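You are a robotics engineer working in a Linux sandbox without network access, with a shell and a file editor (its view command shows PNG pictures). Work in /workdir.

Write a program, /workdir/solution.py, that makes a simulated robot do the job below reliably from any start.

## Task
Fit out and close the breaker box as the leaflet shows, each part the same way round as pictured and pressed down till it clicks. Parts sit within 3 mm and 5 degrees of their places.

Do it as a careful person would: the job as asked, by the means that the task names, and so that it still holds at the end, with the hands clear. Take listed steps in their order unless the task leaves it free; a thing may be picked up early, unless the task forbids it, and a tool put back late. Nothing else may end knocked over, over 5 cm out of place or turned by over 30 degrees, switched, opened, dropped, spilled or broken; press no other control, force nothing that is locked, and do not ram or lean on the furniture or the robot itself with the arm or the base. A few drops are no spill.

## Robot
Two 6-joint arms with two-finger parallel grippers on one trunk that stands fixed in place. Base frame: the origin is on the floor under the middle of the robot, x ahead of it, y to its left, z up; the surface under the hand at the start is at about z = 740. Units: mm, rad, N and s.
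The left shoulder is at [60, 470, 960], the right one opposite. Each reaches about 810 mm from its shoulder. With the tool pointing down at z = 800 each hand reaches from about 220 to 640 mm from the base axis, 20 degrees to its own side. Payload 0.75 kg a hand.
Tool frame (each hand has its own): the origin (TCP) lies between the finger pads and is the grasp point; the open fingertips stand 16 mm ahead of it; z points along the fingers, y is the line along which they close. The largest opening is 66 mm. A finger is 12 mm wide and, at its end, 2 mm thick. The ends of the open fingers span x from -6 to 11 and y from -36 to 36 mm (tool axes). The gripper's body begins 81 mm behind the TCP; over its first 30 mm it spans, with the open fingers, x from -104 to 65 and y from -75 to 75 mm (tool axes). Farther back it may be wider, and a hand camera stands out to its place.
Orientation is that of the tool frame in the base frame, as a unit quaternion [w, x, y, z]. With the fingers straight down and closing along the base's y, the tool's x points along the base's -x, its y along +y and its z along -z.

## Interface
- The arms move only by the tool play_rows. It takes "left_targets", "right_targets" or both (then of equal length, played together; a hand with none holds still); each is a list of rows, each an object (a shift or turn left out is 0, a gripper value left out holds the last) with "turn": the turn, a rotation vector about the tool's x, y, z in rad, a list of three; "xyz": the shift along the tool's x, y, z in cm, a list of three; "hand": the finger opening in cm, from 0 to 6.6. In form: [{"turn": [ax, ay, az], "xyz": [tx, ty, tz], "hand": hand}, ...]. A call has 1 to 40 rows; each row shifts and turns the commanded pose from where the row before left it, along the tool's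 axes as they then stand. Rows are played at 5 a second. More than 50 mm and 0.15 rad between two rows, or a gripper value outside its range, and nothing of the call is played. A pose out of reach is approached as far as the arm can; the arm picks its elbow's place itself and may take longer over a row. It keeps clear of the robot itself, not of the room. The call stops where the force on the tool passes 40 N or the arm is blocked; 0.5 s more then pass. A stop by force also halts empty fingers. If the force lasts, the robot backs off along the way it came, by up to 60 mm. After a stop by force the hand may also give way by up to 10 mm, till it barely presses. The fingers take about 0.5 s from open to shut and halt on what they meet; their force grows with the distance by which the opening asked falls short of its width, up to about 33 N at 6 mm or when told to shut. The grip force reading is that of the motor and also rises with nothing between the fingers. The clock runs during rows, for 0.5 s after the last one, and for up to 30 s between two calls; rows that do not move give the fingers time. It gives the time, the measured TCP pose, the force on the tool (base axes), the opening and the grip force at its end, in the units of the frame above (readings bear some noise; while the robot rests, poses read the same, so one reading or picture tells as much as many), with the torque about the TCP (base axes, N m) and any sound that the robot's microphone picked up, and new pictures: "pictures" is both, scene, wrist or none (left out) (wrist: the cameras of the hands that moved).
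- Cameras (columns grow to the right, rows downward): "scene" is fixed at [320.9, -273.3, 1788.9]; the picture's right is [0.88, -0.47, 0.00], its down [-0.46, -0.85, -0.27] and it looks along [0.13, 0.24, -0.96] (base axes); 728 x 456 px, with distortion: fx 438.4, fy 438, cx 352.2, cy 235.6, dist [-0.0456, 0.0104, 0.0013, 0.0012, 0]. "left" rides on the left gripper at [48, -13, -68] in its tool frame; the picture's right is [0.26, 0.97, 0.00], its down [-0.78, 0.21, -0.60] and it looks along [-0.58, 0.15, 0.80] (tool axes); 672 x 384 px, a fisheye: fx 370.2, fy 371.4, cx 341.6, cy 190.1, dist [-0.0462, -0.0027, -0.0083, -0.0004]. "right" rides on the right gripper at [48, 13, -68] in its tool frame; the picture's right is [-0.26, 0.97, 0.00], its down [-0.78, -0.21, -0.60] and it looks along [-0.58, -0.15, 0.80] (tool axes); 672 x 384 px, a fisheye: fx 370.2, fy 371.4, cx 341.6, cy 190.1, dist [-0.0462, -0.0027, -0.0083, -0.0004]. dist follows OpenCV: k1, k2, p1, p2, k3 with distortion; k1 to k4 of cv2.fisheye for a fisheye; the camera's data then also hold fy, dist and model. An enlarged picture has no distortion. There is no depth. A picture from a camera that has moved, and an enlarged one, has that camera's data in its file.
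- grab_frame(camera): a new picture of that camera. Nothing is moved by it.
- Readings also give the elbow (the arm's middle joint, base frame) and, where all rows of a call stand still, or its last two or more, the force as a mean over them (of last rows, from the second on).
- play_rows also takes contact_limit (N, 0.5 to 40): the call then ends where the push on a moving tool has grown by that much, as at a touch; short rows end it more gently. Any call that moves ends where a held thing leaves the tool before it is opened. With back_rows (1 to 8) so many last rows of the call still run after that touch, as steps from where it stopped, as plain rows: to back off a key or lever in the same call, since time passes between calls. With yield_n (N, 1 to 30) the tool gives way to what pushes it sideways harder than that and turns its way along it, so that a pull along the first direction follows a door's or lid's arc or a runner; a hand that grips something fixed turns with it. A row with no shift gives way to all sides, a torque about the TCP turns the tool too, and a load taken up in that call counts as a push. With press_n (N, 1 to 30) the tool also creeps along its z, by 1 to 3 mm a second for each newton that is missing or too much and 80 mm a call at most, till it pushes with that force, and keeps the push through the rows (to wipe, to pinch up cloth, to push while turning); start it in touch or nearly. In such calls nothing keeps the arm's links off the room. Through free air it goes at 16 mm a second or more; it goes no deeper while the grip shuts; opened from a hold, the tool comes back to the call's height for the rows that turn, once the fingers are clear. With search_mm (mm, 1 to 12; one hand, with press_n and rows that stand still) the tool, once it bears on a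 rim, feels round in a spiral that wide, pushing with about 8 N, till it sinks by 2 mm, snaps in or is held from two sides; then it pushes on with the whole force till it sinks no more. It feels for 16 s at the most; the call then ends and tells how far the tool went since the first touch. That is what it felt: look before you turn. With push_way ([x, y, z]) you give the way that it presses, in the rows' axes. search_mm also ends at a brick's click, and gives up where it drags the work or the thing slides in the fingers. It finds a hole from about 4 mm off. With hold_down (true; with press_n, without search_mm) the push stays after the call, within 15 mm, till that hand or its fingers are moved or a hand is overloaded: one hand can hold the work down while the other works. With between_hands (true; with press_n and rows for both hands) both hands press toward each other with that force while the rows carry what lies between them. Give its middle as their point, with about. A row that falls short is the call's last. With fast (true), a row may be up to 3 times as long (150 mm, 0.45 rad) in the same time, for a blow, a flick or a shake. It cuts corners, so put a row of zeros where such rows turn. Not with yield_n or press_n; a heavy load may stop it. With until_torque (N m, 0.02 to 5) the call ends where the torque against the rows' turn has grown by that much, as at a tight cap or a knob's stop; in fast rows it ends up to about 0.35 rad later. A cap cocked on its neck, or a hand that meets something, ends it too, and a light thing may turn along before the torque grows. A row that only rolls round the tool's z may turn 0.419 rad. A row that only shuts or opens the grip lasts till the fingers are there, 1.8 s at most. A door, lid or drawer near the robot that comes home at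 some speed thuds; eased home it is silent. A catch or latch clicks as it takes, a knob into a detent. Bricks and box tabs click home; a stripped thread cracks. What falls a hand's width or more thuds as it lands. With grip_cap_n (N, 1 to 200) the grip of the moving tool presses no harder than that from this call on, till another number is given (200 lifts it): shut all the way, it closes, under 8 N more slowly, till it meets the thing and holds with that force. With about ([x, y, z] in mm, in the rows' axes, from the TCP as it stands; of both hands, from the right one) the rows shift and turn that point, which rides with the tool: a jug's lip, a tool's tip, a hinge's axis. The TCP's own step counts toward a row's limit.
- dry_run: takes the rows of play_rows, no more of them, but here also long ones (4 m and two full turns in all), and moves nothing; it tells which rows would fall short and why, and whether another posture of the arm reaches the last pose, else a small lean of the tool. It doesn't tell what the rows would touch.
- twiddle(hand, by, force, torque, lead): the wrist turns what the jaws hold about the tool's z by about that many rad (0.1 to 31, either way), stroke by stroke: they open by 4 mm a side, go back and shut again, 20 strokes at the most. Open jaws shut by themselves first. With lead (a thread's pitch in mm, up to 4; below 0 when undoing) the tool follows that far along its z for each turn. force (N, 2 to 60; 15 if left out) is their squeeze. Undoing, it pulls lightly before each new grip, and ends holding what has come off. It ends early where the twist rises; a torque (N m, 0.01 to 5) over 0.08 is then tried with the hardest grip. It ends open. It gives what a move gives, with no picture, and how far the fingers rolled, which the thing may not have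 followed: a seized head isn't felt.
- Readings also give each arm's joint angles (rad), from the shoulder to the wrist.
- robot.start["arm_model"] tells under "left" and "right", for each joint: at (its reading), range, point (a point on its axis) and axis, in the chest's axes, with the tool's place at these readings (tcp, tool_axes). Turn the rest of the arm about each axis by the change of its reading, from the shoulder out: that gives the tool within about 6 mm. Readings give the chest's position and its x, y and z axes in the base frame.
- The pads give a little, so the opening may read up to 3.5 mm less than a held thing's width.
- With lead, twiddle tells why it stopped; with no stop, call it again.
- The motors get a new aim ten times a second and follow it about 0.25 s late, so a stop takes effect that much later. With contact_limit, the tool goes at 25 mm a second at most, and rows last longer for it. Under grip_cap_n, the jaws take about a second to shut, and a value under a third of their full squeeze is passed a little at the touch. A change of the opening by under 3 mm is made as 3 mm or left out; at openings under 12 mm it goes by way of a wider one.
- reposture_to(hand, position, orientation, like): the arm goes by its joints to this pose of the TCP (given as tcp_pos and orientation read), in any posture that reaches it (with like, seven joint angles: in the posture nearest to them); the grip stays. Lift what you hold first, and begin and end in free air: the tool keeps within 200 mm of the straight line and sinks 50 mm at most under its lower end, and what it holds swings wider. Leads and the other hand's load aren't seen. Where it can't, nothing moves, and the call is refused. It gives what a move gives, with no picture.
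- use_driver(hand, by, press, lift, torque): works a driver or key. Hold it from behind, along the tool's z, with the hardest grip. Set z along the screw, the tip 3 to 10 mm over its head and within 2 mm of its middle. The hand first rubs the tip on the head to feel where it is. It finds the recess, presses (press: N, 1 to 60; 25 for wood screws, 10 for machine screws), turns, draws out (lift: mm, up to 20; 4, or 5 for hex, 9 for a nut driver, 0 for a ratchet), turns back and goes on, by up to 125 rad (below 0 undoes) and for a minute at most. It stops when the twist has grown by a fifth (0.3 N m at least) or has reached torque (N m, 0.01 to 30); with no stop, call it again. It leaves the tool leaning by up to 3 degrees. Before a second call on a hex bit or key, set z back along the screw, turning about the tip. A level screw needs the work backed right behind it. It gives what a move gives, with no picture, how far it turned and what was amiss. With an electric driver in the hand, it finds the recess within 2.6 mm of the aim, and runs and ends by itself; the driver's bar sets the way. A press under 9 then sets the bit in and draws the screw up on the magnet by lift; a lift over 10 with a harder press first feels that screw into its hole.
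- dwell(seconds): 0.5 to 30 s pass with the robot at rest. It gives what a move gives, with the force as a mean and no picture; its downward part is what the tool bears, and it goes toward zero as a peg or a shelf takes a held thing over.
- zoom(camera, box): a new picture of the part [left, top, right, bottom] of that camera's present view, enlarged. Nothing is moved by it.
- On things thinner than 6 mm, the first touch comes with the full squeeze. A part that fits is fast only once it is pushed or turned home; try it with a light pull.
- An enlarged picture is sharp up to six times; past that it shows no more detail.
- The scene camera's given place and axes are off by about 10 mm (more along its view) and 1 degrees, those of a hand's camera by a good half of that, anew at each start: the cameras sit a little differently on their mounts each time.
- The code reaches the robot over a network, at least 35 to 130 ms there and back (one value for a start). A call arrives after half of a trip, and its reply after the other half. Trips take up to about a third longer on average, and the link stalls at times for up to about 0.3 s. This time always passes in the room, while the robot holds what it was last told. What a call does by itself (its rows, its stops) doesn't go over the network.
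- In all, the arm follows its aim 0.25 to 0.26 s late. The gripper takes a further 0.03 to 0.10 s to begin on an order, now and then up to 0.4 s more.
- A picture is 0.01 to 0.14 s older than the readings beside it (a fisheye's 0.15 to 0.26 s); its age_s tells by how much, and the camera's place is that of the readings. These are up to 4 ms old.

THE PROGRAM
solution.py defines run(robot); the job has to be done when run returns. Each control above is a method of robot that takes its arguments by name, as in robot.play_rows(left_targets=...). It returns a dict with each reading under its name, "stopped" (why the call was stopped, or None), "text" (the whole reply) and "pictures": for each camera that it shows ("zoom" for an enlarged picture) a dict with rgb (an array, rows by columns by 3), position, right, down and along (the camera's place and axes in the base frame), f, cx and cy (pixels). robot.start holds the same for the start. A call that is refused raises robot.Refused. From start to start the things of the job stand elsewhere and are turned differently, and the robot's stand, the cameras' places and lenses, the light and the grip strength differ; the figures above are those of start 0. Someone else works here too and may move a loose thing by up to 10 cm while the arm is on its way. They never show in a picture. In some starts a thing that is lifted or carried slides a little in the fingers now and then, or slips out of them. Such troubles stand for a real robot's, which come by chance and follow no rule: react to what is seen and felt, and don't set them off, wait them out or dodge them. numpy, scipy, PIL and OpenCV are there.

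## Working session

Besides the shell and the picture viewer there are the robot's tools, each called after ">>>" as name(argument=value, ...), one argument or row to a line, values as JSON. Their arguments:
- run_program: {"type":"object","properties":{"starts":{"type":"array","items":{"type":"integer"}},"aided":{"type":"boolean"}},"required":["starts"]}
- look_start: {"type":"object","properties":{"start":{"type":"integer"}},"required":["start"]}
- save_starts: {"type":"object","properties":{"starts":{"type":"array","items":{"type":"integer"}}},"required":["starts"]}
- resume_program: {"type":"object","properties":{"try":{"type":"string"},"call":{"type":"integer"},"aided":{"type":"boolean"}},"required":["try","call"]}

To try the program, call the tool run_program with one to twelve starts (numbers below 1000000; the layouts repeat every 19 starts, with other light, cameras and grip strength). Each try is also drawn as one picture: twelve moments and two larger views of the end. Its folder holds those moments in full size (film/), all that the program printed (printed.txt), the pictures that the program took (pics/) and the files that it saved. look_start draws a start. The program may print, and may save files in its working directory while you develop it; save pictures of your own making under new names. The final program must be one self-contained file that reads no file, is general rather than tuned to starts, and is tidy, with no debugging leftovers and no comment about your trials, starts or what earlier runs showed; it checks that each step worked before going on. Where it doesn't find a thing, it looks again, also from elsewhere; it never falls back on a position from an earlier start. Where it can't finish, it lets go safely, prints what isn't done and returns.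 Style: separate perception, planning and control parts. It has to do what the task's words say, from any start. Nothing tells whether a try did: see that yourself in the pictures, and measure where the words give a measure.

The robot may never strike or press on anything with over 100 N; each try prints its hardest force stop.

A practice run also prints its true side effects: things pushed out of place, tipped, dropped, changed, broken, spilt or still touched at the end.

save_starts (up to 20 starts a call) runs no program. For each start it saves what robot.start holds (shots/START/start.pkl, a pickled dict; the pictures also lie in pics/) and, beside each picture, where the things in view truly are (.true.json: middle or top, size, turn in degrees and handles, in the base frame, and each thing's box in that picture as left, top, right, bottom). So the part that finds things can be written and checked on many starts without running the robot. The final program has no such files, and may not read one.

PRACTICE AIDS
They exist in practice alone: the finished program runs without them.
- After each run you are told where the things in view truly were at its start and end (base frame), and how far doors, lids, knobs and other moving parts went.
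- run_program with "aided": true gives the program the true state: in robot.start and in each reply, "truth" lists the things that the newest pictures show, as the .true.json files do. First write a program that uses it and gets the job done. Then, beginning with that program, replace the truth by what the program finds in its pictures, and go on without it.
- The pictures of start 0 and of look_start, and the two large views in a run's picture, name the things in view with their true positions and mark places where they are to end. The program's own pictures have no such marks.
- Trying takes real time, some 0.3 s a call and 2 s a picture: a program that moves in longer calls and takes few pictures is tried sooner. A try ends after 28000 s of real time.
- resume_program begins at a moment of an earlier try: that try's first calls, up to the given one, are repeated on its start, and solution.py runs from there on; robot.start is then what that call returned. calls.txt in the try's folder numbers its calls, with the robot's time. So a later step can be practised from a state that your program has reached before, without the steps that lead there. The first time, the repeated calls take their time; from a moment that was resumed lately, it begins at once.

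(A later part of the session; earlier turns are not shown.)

```bash
cd /workdir && cat src/j_job.py
```

```text
# ======================================================================================
# The job
# ======================================================================================

class Job:
    """Works through the leaflet, and picks up the thread again after a setback."""

    ATTEMPTS = 10

    def __init__(self, robot):
        self.robot, self.scene = robot, Scene(robot)
        self.hands = Hands(self.scene)
        self.open_lines = dict.fromkeys(LEAFLET)  # each with the station at which it is to be done
        self.handled, self.tried = set(), set()

    def prepare(self):
        scene, arms = self.scene, [Arm(self.robot, name) for name in ('left', 'right')]
        for arm in arms:
            arm.stand_aside()
        if not any(scene.find_board() > 0.2 for _ in range(3)):
            raise Setback('the board is not to be seen')
        for arm in arms:
            arm.anchor(scene.robot_pose)
        scene.arms += arms
        scene.survey()
        for arm in arms:
            self.persist(self.hands.calibrate, arm)
        self.open_lines = plan_stations(scene)

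    def carry(self, transfer):
        """Takes a part, by way of other places if need be, till a hand holds it fit for a goal."""
        part = transfer.part
        self.handled.add(part)
        if np.isinf(transfer.cost) or len(part.missed) > 2:
            part.missed = []
            self.hands.nudge(transfer)
            raise Setback(f'the {part.shape.name} had to be pushed free')
        for _ in range(6):
            hold = self.hands.pick(part, transfer)
            place, final = transfer.put(hold)
            trace('put', final, place[:3, 3], place[2, :3])
            if final:
                return hold.arm, place
            self.hands.set_down(hold.arm, place)
        raise Setback(f'the {part.shape.name} cannot be turned the right way')

    def move_base(self, station):
        scene = self.scene
        for _ in range(3):
            shift, turn = apart(scene.base.local, station)
            if shift < 2.5 and turn < 0.9 * DEG if station is STATIONS[0] else shift < 7:
                return
            for _ in scene.loose():
                if not (transfer := plan_clearing(scene, station, self.open_lines)):
                    break
                self.hands.set_down(*self.carry(transfer))
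            self.hands.drag_base(station)
        raise Setback('the base does not go where it should')

    def secure(self, part):
        """Presses on a part, and on any that has popped out, till all have clicked.  Returns whether they have."""
        scene = self.scene
        fitted, pops = [p for p in scene.parts if p.parent is scene.base], [at for arm in scene.arms for at in arm.pops]
        suspects = [part] + sorted(fitted if pops else [], key=lambda p: np.linalg.norm(pops - p.middle, axis=1).min())[:4]
        touches = [(p, spot) for p in suspects + [part] * bool(pops) for spot in PRESS_SPOTS.get(p.shape, MODULE_SPOTS)]
        while sum(arm.clicks for arm in scene.arms) <= len(fitted):
            if not touches:
                return False
            self.hands.press_home(*touches.pop(0))
        for arm in scene.arms:
            arm.pops = []
        return True

    def fit(self, transfer, place):
        scene, part, shape = self.scene, transfer.part, transfer.shape
        if abs(part.local[2, 2]) < 0.7 and part not in self.tried:
            part.local = min(part.local @ shape.twins, key=lambda placed: transfer.take(placed).cost)
        arm, goal = self.carry(transfer)
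        seat = Frame(shape.nearest(pose(place), goal), scene.base)
        self.hands.insert(arm, seat)
        self.tried.add(part)
        if not self.secure(part):
            # A cable entry looks the same upside down, and only the missing click gives that away.
            part.local = min(part.local @ shape.twins, key=lambda placed: placed[2, 2])
            raise Setback(f'the {shape.name} does not click')
        part.parent, part.local = scene.base, seat.local

    def do_line(self, line):
        scene, (shape, place) = self.scene, line
        if scene.strays(scene.overview()) or not scene.loose(shape):
            self.take_stock()
        if not scene.loose(shape):
            self.hands.search_for(shape)
        self.move_base(self.open_lines[line])
        transfer = plan_fitting(scene, line, scene.base.local)
        if np.isinf(transfer.cost) and (station := plan_other_station(scene, line)) is not None:
            self.open_lines[line] = station
            self.move_base(station)
            transfer = plan_fitting(scene, line, scene.base.local)
        self.fit(transfer, place)

    def free_hands(self):
        """Puts down what a hand still holds, opens it and takes it clear."""
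        for arm in self.scene.arms:
            part = arm.load
            if part and arm.opening < 3:
                self.scene.parts.remove(part)
                part = arm.load = None
            if abs(arm.q - arm.home).max() < 0.1:
                continue
            arm.relax()
            if not part:
                arm.grip(max(arm.opening + 4, 14))
            self.hands.withdraw(arm)
            if part:
                self.hands.look(arm)
                room, hold = Room(self.scene.relief()), Hold(arm, inv(part.local), arm.opening + 1, 0)
                self.hands.set_down(arm, room.nearest_place(part, hold))

    def take_stock(self):
        self.free_hands()
        self.hands.rest()
        self.scene.survey(self.handled)
        self.handled = set()

    def persist(self, step, *arguments):
        for attempt in range(self.ATTEMPTS):
            try:
                if attempt:
                    self.take_stock()
                return step(*arguments)
            except (Setback, self.robot.Refused) as setback:
                print('Setback:', setback)
                trace('SETBACK', setback)
        raise Setback('too many setbacks')

    def work(self):
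        for line in list(self.open_lines):
            trace('=====', self, line[0].name)
            self.persist(self.do_line, line)
            del self.open_lines[line]

    def tidy_up(self):
        """Puts the base back into its nest and takes the hands clear.  Returns whether it could."""
        trace('=====', self, 'nest')
        try:
            if self.open_lines:
                self.persist(self.free_hands)
            self.persist(self.move_base, STATIONS[0])
            self.persist(self.hands.rest)
            return True
        except Setback:
            for arm in self.scene.arms:
                with contextlib.suppress(Setback, self.robot.Refused):
                    self.hands.give_up(arm)
            return False


def run(robot):
    job = Job(robot)
    try:
        job.prepare()
        job.work()
    except (Setback, robot.Refused) as setback:
        print(f'Giving up: {setback}.')
    undone = [f'fitting the {shape.name}' for shape, _ in job.open_lines] + ['tidying up'] * (not job.tidy_up())
    print('Not done: ' + ', '.join(undone) if undone else 'The breaker box is fitted out and closed.')
```

```bash
cd /workdir && cat src/i_skills.py
```

```text
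# ======================================================================================
# Control: handling things
# ======================================================================================

class Hands:
    """The skills of the two arms, of which one works at a time while the other rests."""

    def __init__(self, scene):
        self.scene, self.arms = scene, scene.arms

    def look(self, arm, base_doubt=1):
        arm.send([arm.aim])
        view = glance(self.scene, arm, base_doubt)
        if arm.load:
            if arm.opening < 3:
                raise Setback(f'the {arm.load.shape.name} slipped out')
            refit_held(self.scene, arm.load, view)
            trace('  carrying', arm.load, view)
        return view

    def travel(self, arm, goal, opening=None, lowest=30):
        up, down = Room(self.scene.relief()).route(arm, goal, arm.opening if opening is None else opening, lowest)
        if opening is not None and len(up) > 1:
            arm.swing(up[1:])
        arm.swing((up[1:] if opening is None else []) + down[:1] + down, opening)
        with contextlib.suppress(arm.robot.Refused):
            arm.sync()
        trace('travel', arm.name, arm.miss(goal, TIP), 'reach', arm.model.solve(goal)[1])

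    def rest(self, working=None):
        for arm in self.arms:
            if arm is not working and abs(arm.q - arm.home).max() > 0.1:
                self.travel(arm, arm.model.forward(arm.home), lowest=150)

    def hover(self, arm, tool, opening=None, least=0):
        """Brings the hand to a safe height over a pose, and returns that height."""
        self.rest(arm)
        height = max(least, Room(self.scene.relief()).headroom(tool, arm.opening if opening is None else opening, arm.load))
        goal = within_reach(arm, shifted(tool, height * Z), LONGEST_REACH + 4)
        shift, turn = apart(arm.tool, goal)
        if shift < 20 and turn < 12 * DEG:
            arm.glide(goal, opening=opening)
        else:
            self.travel(arm, goal, opening, 150 if abs(arm.q - arm.home).max() < 0.1 else 30)
        return height

    def look_round(self, arm, sights):
        """Views from the hand's camera; a sight is the fingertips' place, bearing, lean and roll, as for the left arm."""
        self.rest(arm)
        for point, bearing, lean, roll in sights:
            tool = leaning_tool(np.multiply(point, (1, arm.side, 1)), bearing * arm.side, lean, roll * arm.side)
            arm.swing([arm.joints_for(within_reach(arm, tool, 570))])
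            yield self.look(arm)

    def calibrate(self, arm):
        """Shows the board to the hand's camera from several sides."""
        sights = [((-20, 60, 190), -30, 0, 0), ((0, 20, 130), -45, 25, 60), ((0, 60, 120), -45, 20, -70),
                  ((-40, 250, 150), 0, 0, 0), ((-40, 120, 170), -20, 15, 30), ((0, 150, 150), -30, 25, -30)]
        if not any(len(arm.model.sightings) >= 4 for _ in self.look_round(arm, 2 * sights)):
            raise Setback(f"the {arm.name} hand's camera does not find the board")

    def search_for(self, shape):
        """Looks over the table with the hands' cameras for a part that the scene camera does not show."""
        sights = [((x, y, 210), 0, 0, 0) for x, y in ((80, 340), (80, 170), (60, 20), (-130, 60), (-130, 300))]
        for arm in self.arms:
            for view in self.look_round(arm, sights):
                self.scene.discover(view)
                trace('  search', view, *self.scene.loose(shape))
                if self.scene.loose(shape):
                    return
        raise Setback(f'no {shape.name} is to be seen')

    def close_on(self, arm, tool, width):
        """Goes down to a grasp from above it and shuts the fingers."""
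        arm.settle(shifted(tool, arm.miss(tool, TIP)[2] * Z), TIP, (1.5, 1.5, 5), 5)
        arm.glide(shifted(tool, 7 * Z), 5)
        arm.lower(tool, TIP, 0)
        if arm.miss(tool, TIP)[2] < 5:
            arm.settle(tool, TIP, (1.3, 1.3, 1.5), 5)
        trace('at grasp', arm.miss(tool, TIP), arm.force)
        if np.linalg.norm(arm.miss(tool, TIP)) > 4.5:
            raise Setback('the fingers were held up')
        opening, reached = arm.opening, arm.tool
        arm.grip(0)
        trace('gripped', width, arm.opening, arm.miss(tool, TIP))
        if not -3.5 < arm.opening - width < 2:
            arm.grip(opening)
            raise Setback('the fingers did not take hold as planned')
        return reached

    def approach(self, part, transfer):
        """Goes to a lying part and looks at it from there.  Returns the hold to take it with."""
        scene, hold = self.scene, transfer.take(part.world)
        for _ in range(4):
            if np.isinf(hold.cost):
                break
            arm, tool = hold.arm, part.world @ hold.grasp
            self.hover(arm, tool, transfer.room.opening(tool, hold.width), 30)
            view = self.look(arm)
            hands = [frame for a in self.arms for frame in a.fingers + a.links]
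            if not (part.close_up and scene.relocate(part, [view, View(part.close_up, scene.camera, hands)])
                    or scene.relocate(part, [view])):
                trace('  absent', part, view)
                scene.dismiss(part)
                raise Setback(f'the {part.shape.name} is not where it was')
            part.local = part.shape.nearest(part.local, tool @ inv(hold.grasp))
            hold = transfer.take(part.world, hold)
            trace('  lying', part, view, hold.arm.name, hold.width, hold.cost)
            shift, turn = apart(tool, part.world @ hold.grasp)
            if hold.arm is arm and shift < 15 and turn < 25 * DEG and np.isfinite(hold.cost):
                return hold
        part.missed.append(hold.grasp)
        raise Setback(f'there is no hold on the {part.shape.name}')

    def pick(self, part, transfer):
        """Lifts a part.  Returns the hold as it has turned out."""
        arm, grasp, width, cost = self.approach(part, transfer)
        tool = part.world @ grasp
        opening = transfer.room.opening(tool, width)
        if abs(opening - arm.opening) > 3 or apart(arm.tool, tool)[1] > 4 * DEG:
            self.hover(arm, tool, opening)
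        part.missed.append(grasp)
        reached = self.close_on(arm, tool, width)
        slack = difference(tool @ pose(TIP), reached @ pose(TIP)) * (1, 0, 1, 0, 1, 0)
        part.parent, part.local = arm.hand, pose(TIP) @ inv(nudged(grasp @ pose(TIP), slack))
        arm.load, part.close_up, part.gripped, part.missed = part, None, part.local, []
        arm.glide(shifted(arm.tool, 30 * Z), 6)
        before = part.local  # DEV
        self.look(arm)
        trace('  shift in hand', difference(inv(before) @ pose(TIP), inv(part.local) @ pose(TIP)) / np.r_[1, 1, 1, DEG, DEG, DEG])
        shift, turn = apart(grasp @ pose(TIP), inv(part.local) @ pose(TIP))
        return Hold(arm, grasp if shift < 3 and turn < 5 * DEG else inv(part.local), width, cost)

    def let_go(self, arm, part):
        """Opens the fingers round a part and lifts them clear."""
        arm.grip(Room(self.scene.relief(part)).opening(arm.tool, arm.opening + 1))
        if part.parent is arm.hand:
            part.attach(None)
        arm.load = None
        self.withdraw(arm)

    def withdraw(self, arm):
        height = Room(self.scene.relief()).headroom(arm.tool, arm.opening, arm.load)
        arm.glide(within_reach(arm, shifted(arm.tool, height * Z), LONGEST_REACH + 4), 8)

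    def give_up(self, arm):
        """Lowers any load onto what is beneath it, lets go and takes the hand clear."""
        if arm.load:
            drop = Room(self.scene.relief()).gap_below(arm.tool, arm.opening, arm.load)
            arm.glide(shifted(arm.tool, -max(drop, 0) * Z), 4)
        arm.grip(arm.opening + 12)
        arm.load = None
        self.withdraw(arm)
        self.rest()

    def line_up(self, arm, place, offset, within):
        """Holds the load at an offset from a place (a frame), as seen by the hand's camera."""
        for _ in range(3):
            goal = shifted(place.world, offset) @ inv(arm.load.local)
            arm.settle(goal, arm.load.local[:3, 3], np.maximum(within, (2, 2, 3)), 4)
            self.look(arm)
            before, goal = goal, shifted(place.world, offset) @ inv(arm.load.local)
            if apart(before, goal)[0] < 3:
                break
        if not np.isfinite(posture_costs(arm, place.world @ inv(arm.load.local), 0.3)):
            raise Setback(f'the {arm.load.shape.name} has turned in the fingers')
        arm.settle(goal, arm.load.local[:3, 3], within, 8)
        trace('lined up', arm.miss(goal, arm.load.local[:3, 3]))

    def set_down(self, arm, place):
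        part = arm.load
        height = self.hover(arm, place @ inv(part.local))
        self.line_up(arm, Frame(place), height * Z, (0.6, 0.6, 3) if part.shape is BUSBAR else (2, 2, 4))
        goal, point = place @ inv(part.local), apply(part.local, part.shape.middle)
        if part.shape is BUSBAR:
            arm.work_in(goal, point)
        else:
            arm.lower(goal, point, 1.5)
        arm.relax()
        self.let_go(arm, part)
        part.local = shifted(place, (part.middle - apply(place, part.shape.middle)) * (1, 1, 0))

    def insert(self, arm, seat):
        """Puts the load into its seat (a frame in the base), presses it and lets go."""
        part, clicks = arm.load, arm.clicks
        lead = np.array(LEAD_INS.get(part.shape, MODULE_LEAD_IN))
        aside = lead * (1, 1, 0)
        height = self.hover(arm, shifted(seat.world, aside) @ inv(part.local))
        if height > lead[2] + 20:
            self.line_up(arm, seat, aside + height * Z, (1.5, 1.5, 5))
        arm.glide(shifted(seat.world, lead + 3 * Z) @ inv(part.local), 8)
        for _ in range(3):
            self.line_up(arm, seat, lead[2] * Z + 0.2 * aside, (0.8, 0.8, 2.5))
            goal, point = shifted(seat.world, -0.1 * aside) @ inv(part.local), part.local[:3, 3]
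            if arm.work_in(goal, point) or arm.clicks > clicks:
                break
            arm.relax()
            arm.glide(shifted(goal, (lead[2] + 3) * Z), 5)
        else:
            raise Setback(f'the {part.shape.name} does not go into its seat')
        hardest = {COVER: 10, PLATE: 22}.get(part.shape, 30)
        arm.press(goal, point, hardest, clicks)
        for shove in (2, 4):
            if aside.any() and arm.clicks == clicks and not arm.pops:
                # A part in the row clicks only where it stands right against its neighbour.
                arm.glide(shifted(goal, 3 * Z), 2)
                arm.glide(shifted(goal, 3 * Z + shove * Y), 1)
                arm.work_in(shifted(goal, shove * Y), point)
                arm.press(shifted(goal, shove / 2 * Y), point, hardest, clicks)
        self.let_go(arm, part)
        part.local = seat.world

    def press_home(self, part, spot):
        """Presses on a spot of a seated part with the fingertips, where they can get at it."""
        arm, tool, _, cost = plan_touch(self.scene, apply(part.world, spot))
        if np.isfinite(cost):
            height, clicks = self.hover(arm, tool, 0), arm.clicks
            self.look(arm)
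            arm.settle(shifted(tool, height * Z), TIP, (1, 1, 4), 6)
            arm.lower(tool, TIP, 7)
            arm.press(tool, TIP, 33, clicks)
            self.withdraw(arm)

    def nudge(self, transfer):
        """Pushes a part a little way with the fingertips, to where it is easier to take."""
        arm, tool, stroke = plan_nudge(self.scene, transfer)
        height = self.hover(arm, tool, 0)
        self.look(arm)
        arm.settle(shifted(tool, height * Z), TIP, (2, 2, 5), 4)
        arm.glide(shifted(tool, 7 * Z), 5)
        arm.lower(tool, TIP, 0)
        arm.glide(shifted(tool, stroke), 3)
        arm.glide(shifted(tool, stroke - 8 * unit(stroke)), 4)
        self.withdraw(arm)

    def drag_base(self, station):
        """Takes the base by its front and slides it to a station; on the way out, the front is raised over the rim."""
        scene, base = self.scene, self.scene.base
        handle = next((p for p in scene.parts if p.shape is COVER and p.parent is base), base)
        arm, grasp, width, cost = plan_base_hold(scene, handle, station)
        if np.isinf(cost):
            raise Setback('there is no hold on the base')
        self.hover(arm, handle.world @ grasp, width + 14, 40)
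        self.look(arm)
        self.close_on(arm, handle.world @ grasp, width)
        grasp = inv(base.local) @ handle.world @ grasp
        grasp = shifted(grasp, arm.miss(base.local @ grasp, TIP) * (0, 1, 1))
        goal = shifted(station, 1.5 * X)
        way = [tipped(base.local, 7), tipped(goal, 7)] if goal[0, 3] < base.local[0, 3] - 9 else [tipped(goal, 2)]
        try:
            arm.haul(np.array(way + [goal]) @ grasp)
        finally:
            base.local = shifted(station, arm.miss(station @ grasp, TIP) * X)
        arm.relax()
        arm.grip(width + 12)
        arm.glide(within_reach(arm, shifted(arm.tool, 60 * Z)), 8)
        view = self.look(arm, 3)
        trace('  dragged', base, view)
```

```bash
cd /workdir && cat src/g_plan.py
```

```text
# ======================================================================================
# Planning
# ======================================================================================

TIP = np.array([2.7, 0, 14])  # where the fingers pinch, in the tool's frame
LONGEST_REACH = 586           # from shoulder to wrist


def tool_at(point, closing, approach):
    """The tool's pose with its tip at a point."""
    return pose(point, np.stack([np.cross(closing, approach), closing, approach], -1)) @ pose(-TIP)


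def leaning_tool(point, bearing, lean, roll):
    """The tool pointing down and by lean toward the bearing, rolled about itself (all in degrees)."""
    turn = rot(Z * bearing * DEG) @ rot(-Y * lean * DEG) @ rot(-Z * roll * DEG)
    return tool_at(point, turn[:, 1], -turn[:, 2])


def finger_cloud():
    levels = (16.5, 14, 11, 7, 3, -2, -8, -15, -23, -32, -42, -52, -64)
    sections = {-77: (-21, 22, 6, 30), -51: (-26, 28, 6, 30), -20: (-15, 19, 4, 21), 16.5: (-2.3, 7.7, 0.1, 2)}
    points = []
    for z in levels:
        x0, x1, y0, y1 = (np.interp(z, list(sections), column) for column in zip(*sections.values()))
        points += itertools.product(np.linspace(x0, x1, 3 if z > 0 else 5), (y0, y1), [z])
    return np.vstack([np.array(points) * (1, side, 1) for side in (-1, 1)])


FINGER_CLOUD = finger_cloud()
BODY_CLOUD = np.vstack([np.r_[s.vertices, scatter_points(s, 1 / 400)[0]] for s in gripper_solids()])


def finger_points(tools, openings):
    x, y, z = apply_all(tools, FINGER_CLOUD)
    outward = np.float32(np.sign(FINGER_CLOUD[:, 1]) * np.reshape(openings, (-1, 1)) / 2)
    return [c + outward * np.float32(tools[:, i, 1:2]) for i, c in enumerate((x, y, z))]


def within_solids(points, solids, margin):
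    inside = False
    for solid in solids:
        low, high = solid.vertices.min(0) - margin, solid.vertices.max(0) + margin
        inside = inside | np.all([(c > a) & (c < b) for c, a, b in zip(points, low, high)], axis=0).any(1)
    return inside


class Grasps(NamedTuple):
    """Tool poses in a part's frame, and the width and the cost of each."""
    tools: np.ndarray
    widths: np.ndarray
    costs: np.ndarray
    caution: float = 1


@functools.cache
def grasps_of(shape):
    """The grasps that pinch two opposite faces."""
    pad = np.array([(x, 0, z) for x in (-1, 2.7, 6.4) for z in np.arange(5, 16.5)])
    rows = []
    for axis, (low, high) in shape.grips:
        closing, u, v = np.roll(np.eye(3), -axis, 0)
        middle, half = (low + high) / 2, (high - low) / 2
        for a, b, angle, way in itertools.product((0, -1, 1), (0, -1, 1), np.arange(0, 360, 10) * DEG, (1, -1)):
            offset, approach = a * u + b * v, np.cos(angle) * u + np.sin(angle) * v
            if offset @ approach > 0.6:
                continue
            tool = tool_at(middle + offset * np.maximum(half / 2, half - 8), way * closing, approach)
            touching = apply(tool, pad)[(abs(apply(tool, pad) - middle) < half).all(1)]
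            if len(touching) > 0.2 * len(pad):
                lever = np.linalg.norm(np.cross(touching.mean(0) - shape.middle, closing))
                rows.append((tool, 2 * half[axis], 2 * (1 - len(touching) / len(pad)) ** 2 + 0.015 * lever))
    tools, widths, costs = map(np.array, zip(*rows))
    free = ~(within_solids(finger_points(tools, widths + 1.5), shape.solids, 0.5)
             | within_solids(finger_points(tools, widths + 10), shape.solids, 0.5)
             | within_solids(apply_all(tools, BODY_CLOUD), shape.solids, 7))
    for margin in (2.5, 4.5):
        costs += 1.5 * within_solids(finger_points(tools, widths + 10), shape.solids, margin)
    return Grasps(tools[free], widths[free], costs[free])


def posture_costs(arm, tools, caution=1):
    """How awkward each pose is for the arm; infinite where it cannot get there and rise from there."""
    q, reach = arm.model.solve(tools)
    raised, raised_reach = arm.model.solve(shifted(tools, 35 * Z))
    low, high = arm.chain.limits.T + caution * np.outer((1, -1), [0.12, 0.03, 0.12, 0.12, 0.12, 0.15])
    good = ((q > low) & (q < high) & (raised > low) & (raised < high) & (abs(raised - q) < 0.55 - 0.2 * caution)).all(-1)
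    good &= (reach > 230) & (np.maximum(reach, raised_reach) < LONGEST_REACH + 8 * (1 - caution))
    good &= (q[..., 4] > 0.12 + 0.13 * caution) & (abs(q[..., 3]) < 2.5 - 0.3 * caution)
    cost = ((np.maximum(reach - 530, 0) / 40) ** 2 + 4 * np.maximum(0.5 - q[..., 4], 0)
            + 1.0 * (1 + tools[..., 2, 2]) + 0.03 * q[..., 5] ** 2)
    return np.where(good, cost, np.inf)


class Room:
    """Tells how much room the hand has among the things on the table."""

    MARGINS = ((0.8, 0.7, np.inf), (3, 2, 1.5), (6, 3, 0.4))  # sideways, downward, cost if not kept

    def __init__(self, relief):
        self.relief = relief
        self.layers = [relief.widened(by).ravel() for by in (0.8, 3, 6, 10, 16)]

    def costs(self, tools, openings):
        x, y, z = finger_points(tools, openings)
        bx, by, bz = apply_all(tools, BODY_CLOUD)
        fingers, body, cost = Relief.cells(x, y), Relief.cells(bx, by), 0
        for i, (sideways, downward, penalty) in enumerate(self.MARGINS):
            tight = ((z - self.layers[i][fingers] < downward).sum(1)
                     + 2 * (bz - self.layers[i + 2][body] < 4 + 2 * sideways).sum(1))
            cost = cost + np.where(tight > 0, penalty * np.minimum(0.5 + tight / 12, 1.6), 0)
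        return cost

    def opening(self, tool, width):
        """The widest opening, within reason, that is no tighter a fit than the narrowest."""
        options = np.minimum(width + np.array([16, 11, 6]), 66)
        return options[np.argmin(self.costs(np.array([tool] * 3), options) + (0, 0.5, 1.2))]

    def grasp_costs(self, arms, grasps, places):
        """Costs, by place, arm and grasp, of holding a part that lies in each of the places."""
        result = np.full((len(places), len(arms), len(grasps.tools)), np.inf, np.float32)
        for row, place in zip(result, places):
            up = place[2, :3] @ grasps.tools[:, :3, :3]
            some = np.flatnonzero((up[:, 2] < -0.3) & (abs(up[:, 1]) < 0.6))
            tools = place @ grasps.tools[some]
            cost = np.array([posture_costs(arm, tools, grasps.caution) for arm in arms])
            cost += grasps.costs[some] / 2 + 4 * up[some, 1] ** 2
            reached = np.isfinite(cost).any(0)
            row[:, some[reached]] = cost[:, reached] + self.costs(tools[reached], grasps.widths[some[reached]] + 6)
        return result

    def fitting_costs(self, arms, grasps, places):
        """The same for pressing it home, which goes best from over its middle."""
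        tips = grasps.tools[:, :3] @ np.r_[TIP, 1]
        lever = abs(np.cross(tips, grasps.tools[:, :3, 1])[:, 2])
        return 1.5 * self.grasp_costs(arms, grasps, places) + 0.06 * lever + 0.003 * lever ** 2

    def parking_places(self, shape):
        """Poses in which a part can be put down on the free, flat parts of the board."""
        space = cv2.distanceTransform(np.uint8(abs(self.relief.heights) < 0.5), cv2.DIST_L2, 5) * Relief.CELL
        places, rating, result = Relief.places(), np.minimum(space, 50) + 0.01 * space, []
        while len(result) < 16 and rating.max() > 16:
            spot = places.reshape(-1, 2)[rating.argmax()]
            rating[np.linalg.norm(places - spot, axis=-1) < 55] = 0
            result.append(pose([*spot, 0], shape.parks) @ pose(-shape.middle))
        result = np.concatenate(result)
        x, y, z = apply_all(result, shape.skin)
        result = shifted(result, -z.min(1)[:, None] * Z)[space.ravel()[Relief.cells(x, y)].min(1) > 7]
        rails = (abs(places - BUSBAR_RAILS[:2]) < (9, 56)).all(-1)
        if shape is BUSBAR and (self.relief.heights[rails] < 9).all():
            result = np.concatenate([result, pose(BUSBAR_RAILS, YAWS[::6]) @ pose(-X)])
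        return result

    def nearest_place(self, part, hold):
        """A place to put a held part down in."""
        places = (self.parking_places(part.shape) @ part.shape.swaps[:, None]).reshape(-1, 4, 4)
        costs = self.grasp_costs([hold.arm], hold.grasps, places).ravel()
        if np.isinf(costs.min(initial=np.inf)):
            raise Setback(f'there is no place for the {part.shape.name}')
        return places[np.argmin(costs + np.linalg.norm(places[:, :3, 3] - part.middle, axis=1) / 100)]

    def gap_below(self, tool, opening, load):
        x, y, z = apply(tool, hand_cloud(opening, load)).T
        return (z - self.layers[2][Relief.cells(x, y)]).min()

    def headroom(self, tool, opening, load):
        """How far above a pose the hand and its load are well clear of everything."""
        return max(-self.gap_below(tool, opening, load), 0) + 12

    def route(self, arm, goal, opening, lowest):
        """Joint waypoints from where the arm is to the goal: straight up, across, straight down."""
        points, best = hand_cloud(opening, arm.load), (-np.inf, None)
        for height in range(lowest, 240, 20):
            up, down = (rise(arm, tool, height - apply(tool, points)[:, 2].min()) for tool in (arm.tool, goal))
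            across = np.linspace(up[-1], down[-1], 40)
            x, y, z = apply_all(np.array([arm.model.forward(q) for q in across]), points)
            best = max(best, ((z - self.layers[4][Relief.cells(x, y)]).min(), (up, down[::-1])), key=lambda r: r[0])
            if best[0] > 18:
                break
        if best[0] < 0:
            raise Setback('there is no free way for the arm')
        return best[1]


def hand_cloud(opening, load):
    fingers = FINGER_CLOUD + np.sign(FINGER_CLOUD) * Y * opening / 2
    return np.vstack([fingers, BODY_CLOUD] + ([apply(load.local, load.shape.skin)] if load else []))


def within_reach(arm, tool, reach=LONGEST_REACH):
    """The pose drawn in level toward the shoulder as far as need be."""
    wrist = apply(tool, -arm.chain.hand * Z) - arm.model.shoulder[:3, 3]
    out = wrist * (1, 1, 0)
    return shifted(tool, -unit(out) * max(np.linalg.norm(out) - np.sqrt(reach ** 2 - wrist[2] ** 2), 0))


def rise(arm, tool, height):
    """Joint angles along the way up from a pose."""
    heights = np.linspace(0, max(height, 0), int(np.ceil(max(height, 0) / 15)) + 1)
    return [arm.joints_for(within_reach(arm, shifted(tool, h * Z), LONGEST_REACH + 4)) for h in heights]


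class Hold(NamedTuple):
    """An arm's grasp on a part."""
    arm: 'Arm'
    grasp: np.ndarray
    width: float
    cost: float

    @property
    def grasps(self):
        return Grasps(self.grasp[None], np.array([self.width]), np.zeros(1), 0.5)


def cheapest_hold(arms, grasps, costs):
    arm, grasp = np.unravel_index(costs.argmin(), costs.shape)
    return Hold(arms[arm], grasps.tools[grasp], grasps.widths[grasp], costs.min())


class Transfer:
    """The cheapest ways to bring a part to one of some goals.

    Where no single hold does it well, the part is put down on the way, to be taken by another
    grasp or by the other hand.
    """

    DETOUR = 3

    def __init__(self, room, arms, part, goals, pressed):
        self.room, self.arms, self.part, self.shape, self.goals = room, arms, part, part.shape, goals
        self.grasps, self.goal_costs = grasps_of(part.shape), room.fitting_costs if pressed else room.grasp_costs
        self.direct = self.goal_costs(arms, self.grasps, goals).min(0, initial=np.inf)

    def detours(self):
        """The places on the way, the cost of going on from each, and that of going on from each hold."""
        places = self.room.parking_places(self.shape)
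        costs, holding = self.room.grasp_costs(self.arms, self.grasps, places), np.float32(self.direct)
        tools = self.grasps.tools
        alike = KDTree(tools.reshape(-1, 16)).query((self.shape.swaps[:, None] @ tools).reshape(-1, len(tools), 16))[1]
        for _ in range(6):
            onward = (costs + holding).min((1, 2)) + self.DETOUR
            holding = np.minimum(holding, (costs + onward[:, None, None]).min(0, initial=np.inf))[:, alike].min(1)
        return (places @ self.shape.swaps[:, None]).reshape(-1, 4, 4), np.tile(onward, len(alike)), holding

    @property
    def cost(self):
        return self.take(self.part.world).cost

    def needs_both_hands(self):
        taking = self.room.grasp_costs(self.arms, self.grasps, self.part.world[None])[0]
        return np.isfinite(self.direct).any() and np.isinf(taking.min(1) + self.direct.min(1)).all()

    def take(self, placed, like=None):
        """The best hold on the part as it lies; one that resembles the given hold is preferred."""
        costs = self.room.grasp_costs(self.arms, self.grasps, placed[None])[0]
        if like:
            costs[self.arms.index(like.arm)] -= 1.5 * np.exp(-((self.grasps.tools - like.grasp)[:, :3, :3] ** 2).sum((1, 2)))
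        for grasp in self.part.missed:
            costs += 3 * np.exp(-((self.grasps.tools - grasp)[:, :3, :3] ** 2).sum((1, 2)) / 2)
        hold = cheapest_hold(self.arms, self.grasps, costs + self.direct)
        if hold.cost > costs.min() + self.direct.min() + self.DETOUR:
            hold = cheapest_hold(self.arms, self.grasps, costs + self.detours[2])
        return hold

    def put(self, hold):
        """Where the part goes next from a hold, and whether that is a goal."""
        direct = self.goal_costs([hold.arm], hold.grasps, self.goals).ravel()
        if direct.min() > self.direct.min() + self.DETOUR:
            places, onward, _ = self.detours
            costs = self.room.grasp_costs([hold.arm], hold.grasps, places).ravel() + np.minimum(onward, 1000)
            if costs.min(initial=np.inf) < direct.min():
                return places[costs.argmin()], False
        if np.isinf(direct.min()):
            raise Setback(f'there is no place for the {self.shape.name}')
        return self.goals[direct.argmin()], True


def tipped(base, rise):
    """The base's pose with its front raised."""
    return base @ pose(78 * X, rot(Y * rise / 156)) @ pose(-78 * X)


def drawn_out(distance):
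    """The base's pose when it is drawn toward the robot: it rides on the nest's rim, then on the busbar's rails too."""
    x = NEST[0, 3] - distance
    slope = 0 if distance < 4 else min(4 / max(x + 102, 1), 4 / 81.5)
    return pose([x, 0, 4 - slope * (x + 24) if slope else 0], rot(Y * slope))


def on_rails(station):
    return station[0, 3] + BASE.low[0] < BUSBAR_RAILS[0]


STATIONS = [drawn_out(distance) for distance in (0, 40, 75, 110, 145)]


def plan_stations(scene):
    """For each line of the leaflet, where the base is to stand so that an arm reaches that place well."""
    costs = np.zeros((len(LEAFLET), len(STATIONS)))
    for column, station in enumerate(STATIONS):
        relief = Relief([Part(BASE, station)], scene.fixtures)
        for row, (shape, place) in enumerate(LEAFLET):
            goal = station @ pose(place)
            ways = Room(relief).fitting_costs(scene.arms, grasps_of(shape)._replace(caution=1.3), goal[None])
            best = np.sort(ways, axis=None)[:6]
            costs[row, column] = max(best[0], np.minimum(best, 12).mean())
            relief = Relief([Part(shape, goal)], relief.heights)
    trace('station costs', *costs.T.clip(0, 99).round().astype(int))
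    costs = np.maximum(np.minimum(costs, 50) - 2, 0) ** 2 + (0, 0.05, 0.1, 1.5, 8)
    change = np.array([[6 * (a is not b) + 12 * (on_rails(a) != on_rails(b)) for a in STATIONS] for b in STATIONS])
    ways = [(cost, []) for cost in change[0]]
    for row in costs:
        ways = [min((total + change[old, new] + row[new], way + [new]) for old, (total, way) in enumerate(ways))
                for new in range(len(STATIONS))]
    way = min((total + back, way) for back, (total, way) in zip(change[0], ways))[1]
    return {line: STATIONS[i] for line, i in zip(LEAFLET, way)}


def transfer_to_seat(scene, part, place, station):
    """How a part would get to its place in the base, were that at a station."""
    here, scene.base.local = scene.base.local, station
    room, scene.base.local = Room(scene.relief(part)), here
    return Transfer(room, scene.arms, part, station @ pose(place) @ part.shape.swaps, True)


def plan_fitting(scene, line, station):
    """The transfer of the part that lies best for a line of the leaflet; one that lies in the base goes first."""
    transfers = [transfer_to_seat(scene, part, line[1], station) for part in scene.loose(line[0])]
    return min(transfers, key=lambda t: min(t.cost, 99) - 100 * swept_by_base(station, t.part.middle[:2], 8))


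def plan_other_station(scene, line):
    """A station next to where the base is at which a line can be done, or None."""
    nearest = sorted(STATIONS, key=lambda station: apart(station, scene.base.local)[0])[1:3]
    return next((station for station in nearest if np.isfinite(plan_fitting(scene, line, station).cost)), None)


def plan_clearing(scene, station, stations):
    """A transfer that has to be made before the base goes to a station, or None.

    A part is moved if it lies in the base's way, or if it has to change hands and the base would leave no room for that.
    """
    for (shape, place), its_station in stations.items():
        for part in scene.loose(shape):
            in_the_way = swept_by_base(station, apply(part.world, shape.skin)[:, :2], 4).any()
            if in_the_way or its_station is station and on_rails(station):
                later = transfer_to_seat(scene, part, place, station)
                if in_the_way or later.needs_both_hands():
                    places, onward, _ = later.detours
                    for slack in (2, 6, 15) + (np.inf,) * bool(in_the_way):
                        good = places[onward <= onward.min(initial=np.inf) + slack]
                        transfer = Transfer(Room(scene.relief(part)), scene.arms, part, good, False)
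                        if np.isfinite(transfer.cost) or np.isinf(slack):
                            return transfer
    return None


def plan_base_hold(scene, handle, station):
    """A hold on the base, or on the cover on it, that serves both here and at the station."""
    grasps, costs = grasps_of(handle.shape), 0
    for base in (scene.base.local, station):
        carry = base @ inv(scene.base.local)
        fitted = [Part(p.shape, carry @ p.world) for p in scene.parts if scene.base in p.chain() and p is not handle]
        room = Room(Relief(fitted, scene.relief(scene.base).heights))
        costs = costs + room.grasp_costs(scene.arms, grasps, carry @ handle.world[None])[0]
    return cheapest_hold(scene.arms, grasps, costs + 0.05 * abs(grasps.tools[:, 1] @ np.r_[TIP, 1]))


@functools.cache
def touches():
    """The shut fingers, ending just over the origin at all leans."""
    tools = np.array([leaning_tool(7 * Z, bearing, lean, roll) for bearing in range(-90, 91, 15)
                      for lean in range(0, 61, 10) for roll in (-90, 0, 90)])
    return Grasps(tools, np.full(len(tools), -6), 4 * (1 + tools[:, 2, 2]))


def plan_touch(scene, point):
    """An arm and a pose in which its shut fingers end just over a point."""
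    hold = cheapest_hold(scene.arms, touches(), Room(scene.relief()).grasp_costs(scene.arms, touches(), pose(point)[None])[0])
    return hold._replace(grasp=shifted(hold.grasp, point))


def pushes_on(part):
    """Level pushes on a lying part: where each begins, its stroke, and the pose in which it leaves the part."""
    points = (apply(part.world, part.shape.skin) - part.middle) * (1, 1, 0)
    for (way, side, _), share, length in itertools.product(YAWS.transpose(0, 2, 1), (0.12, 0.5, 0.88), (18, 40)):
        lever = np.interp(share, (0, 1), ((points @ side).min(), (points @ side).max()))
        start = contact = lever * side + (points @ way + 10 * np.maximum(abs(points @ side - lever) - 6, 0)).min() * way
        turn = np.eye(3)
        for _ in range(4):
            turn = rot(np.cross(contact, way * length / 4) / (0.3 * part.shape.radius ** 2 + start @ start)) @ turn
            contact = turn @ start
        start = start + part.middle
        yield start, way * length, pose(start + way * length, turn) @ pose(-start) @ part.world


def plan_nudge(scene, transfer):
    """A push that leaves a part easier to take: the arm, the shut fingers' pose at its start, and its stroke."""
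    part, room, best = transfer.part, transfer.room, (np.inf, None)
    starts, strokes, outcomes = map(np.array, zip(*pushes_on(part)))
    outcomes, around = lay_down(part.shape, outcomes, room.relief.heights)[0], Room(scene.relief())
    middles = outcomes[:, :3] @ np.r_[part.shape.middle, 1]
    costs = np.minimum([transfer.take(outcome).cost for outcome in outcomes], 60)
    costs += 0.3 * np.maximum(middles[:, 2] - part.middle[2] - 2, 0) ** 2
    costs += 0.3 * np.maximum(abs(middles[:, :2]) - (130, 380), 0).sum(1)
    costs += 0.03 * np.min([np.linalg.norm(middles - arm.model.shoulder[:3, 3], axis=1) for arm in scene.arms], axis=0)
    for i, run_up in itertools.product(np.argsort(costs)[:24], (8, 16, 24, 32, 44)):
        way = np.linspace(starts[i] - run_up * unit(strokes[i]), starts[i] + strokes[i] - (run_up - 7) * unit(strokes[i]), 3)
        way[:, 2] = max(room.layers[2][Relief.cells(*way.T[:2])].max(), apply(part.world, part.shape.corners)[:, 2].min() + 2,
                        part.middle[2] - 10)
        total = around.grasp_costs(scene.arms, touches(), pose(way[:1]))[0] + costs[i] + 0.4 * run_up
        if total.min() < best[0]:
            hold = cheapest_hold(scene.arms, touches(), total + room.grasp_costs(scene.arms, touches(), pose(way[1:])).max(0))
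            if hold.cost < best[0] and way[0, 2] < part.middle[2] + 2:
                best = (hold.cost, (hold.arm, shifted(hold.grasp, way[0]), way[-1] - way[0]))
                trace('  nudge?', hold.cost, costs[i], way[0], way[-1] - way[0], hold.grasp[:3, 2])
                plan_nudge.outcome = outcomes[i]  # DEV
    if best[1] is None:
        raise Setback(f'there is no getting at the {part.shape.name}')
    return best[1]


def swept_by_base(station, points, margin):
    """Which of the points (x, y) the base covers at a station."""
    return (abs(points - station[:2, 3]) < BASE.high[:2] + margin).all(-1)
```

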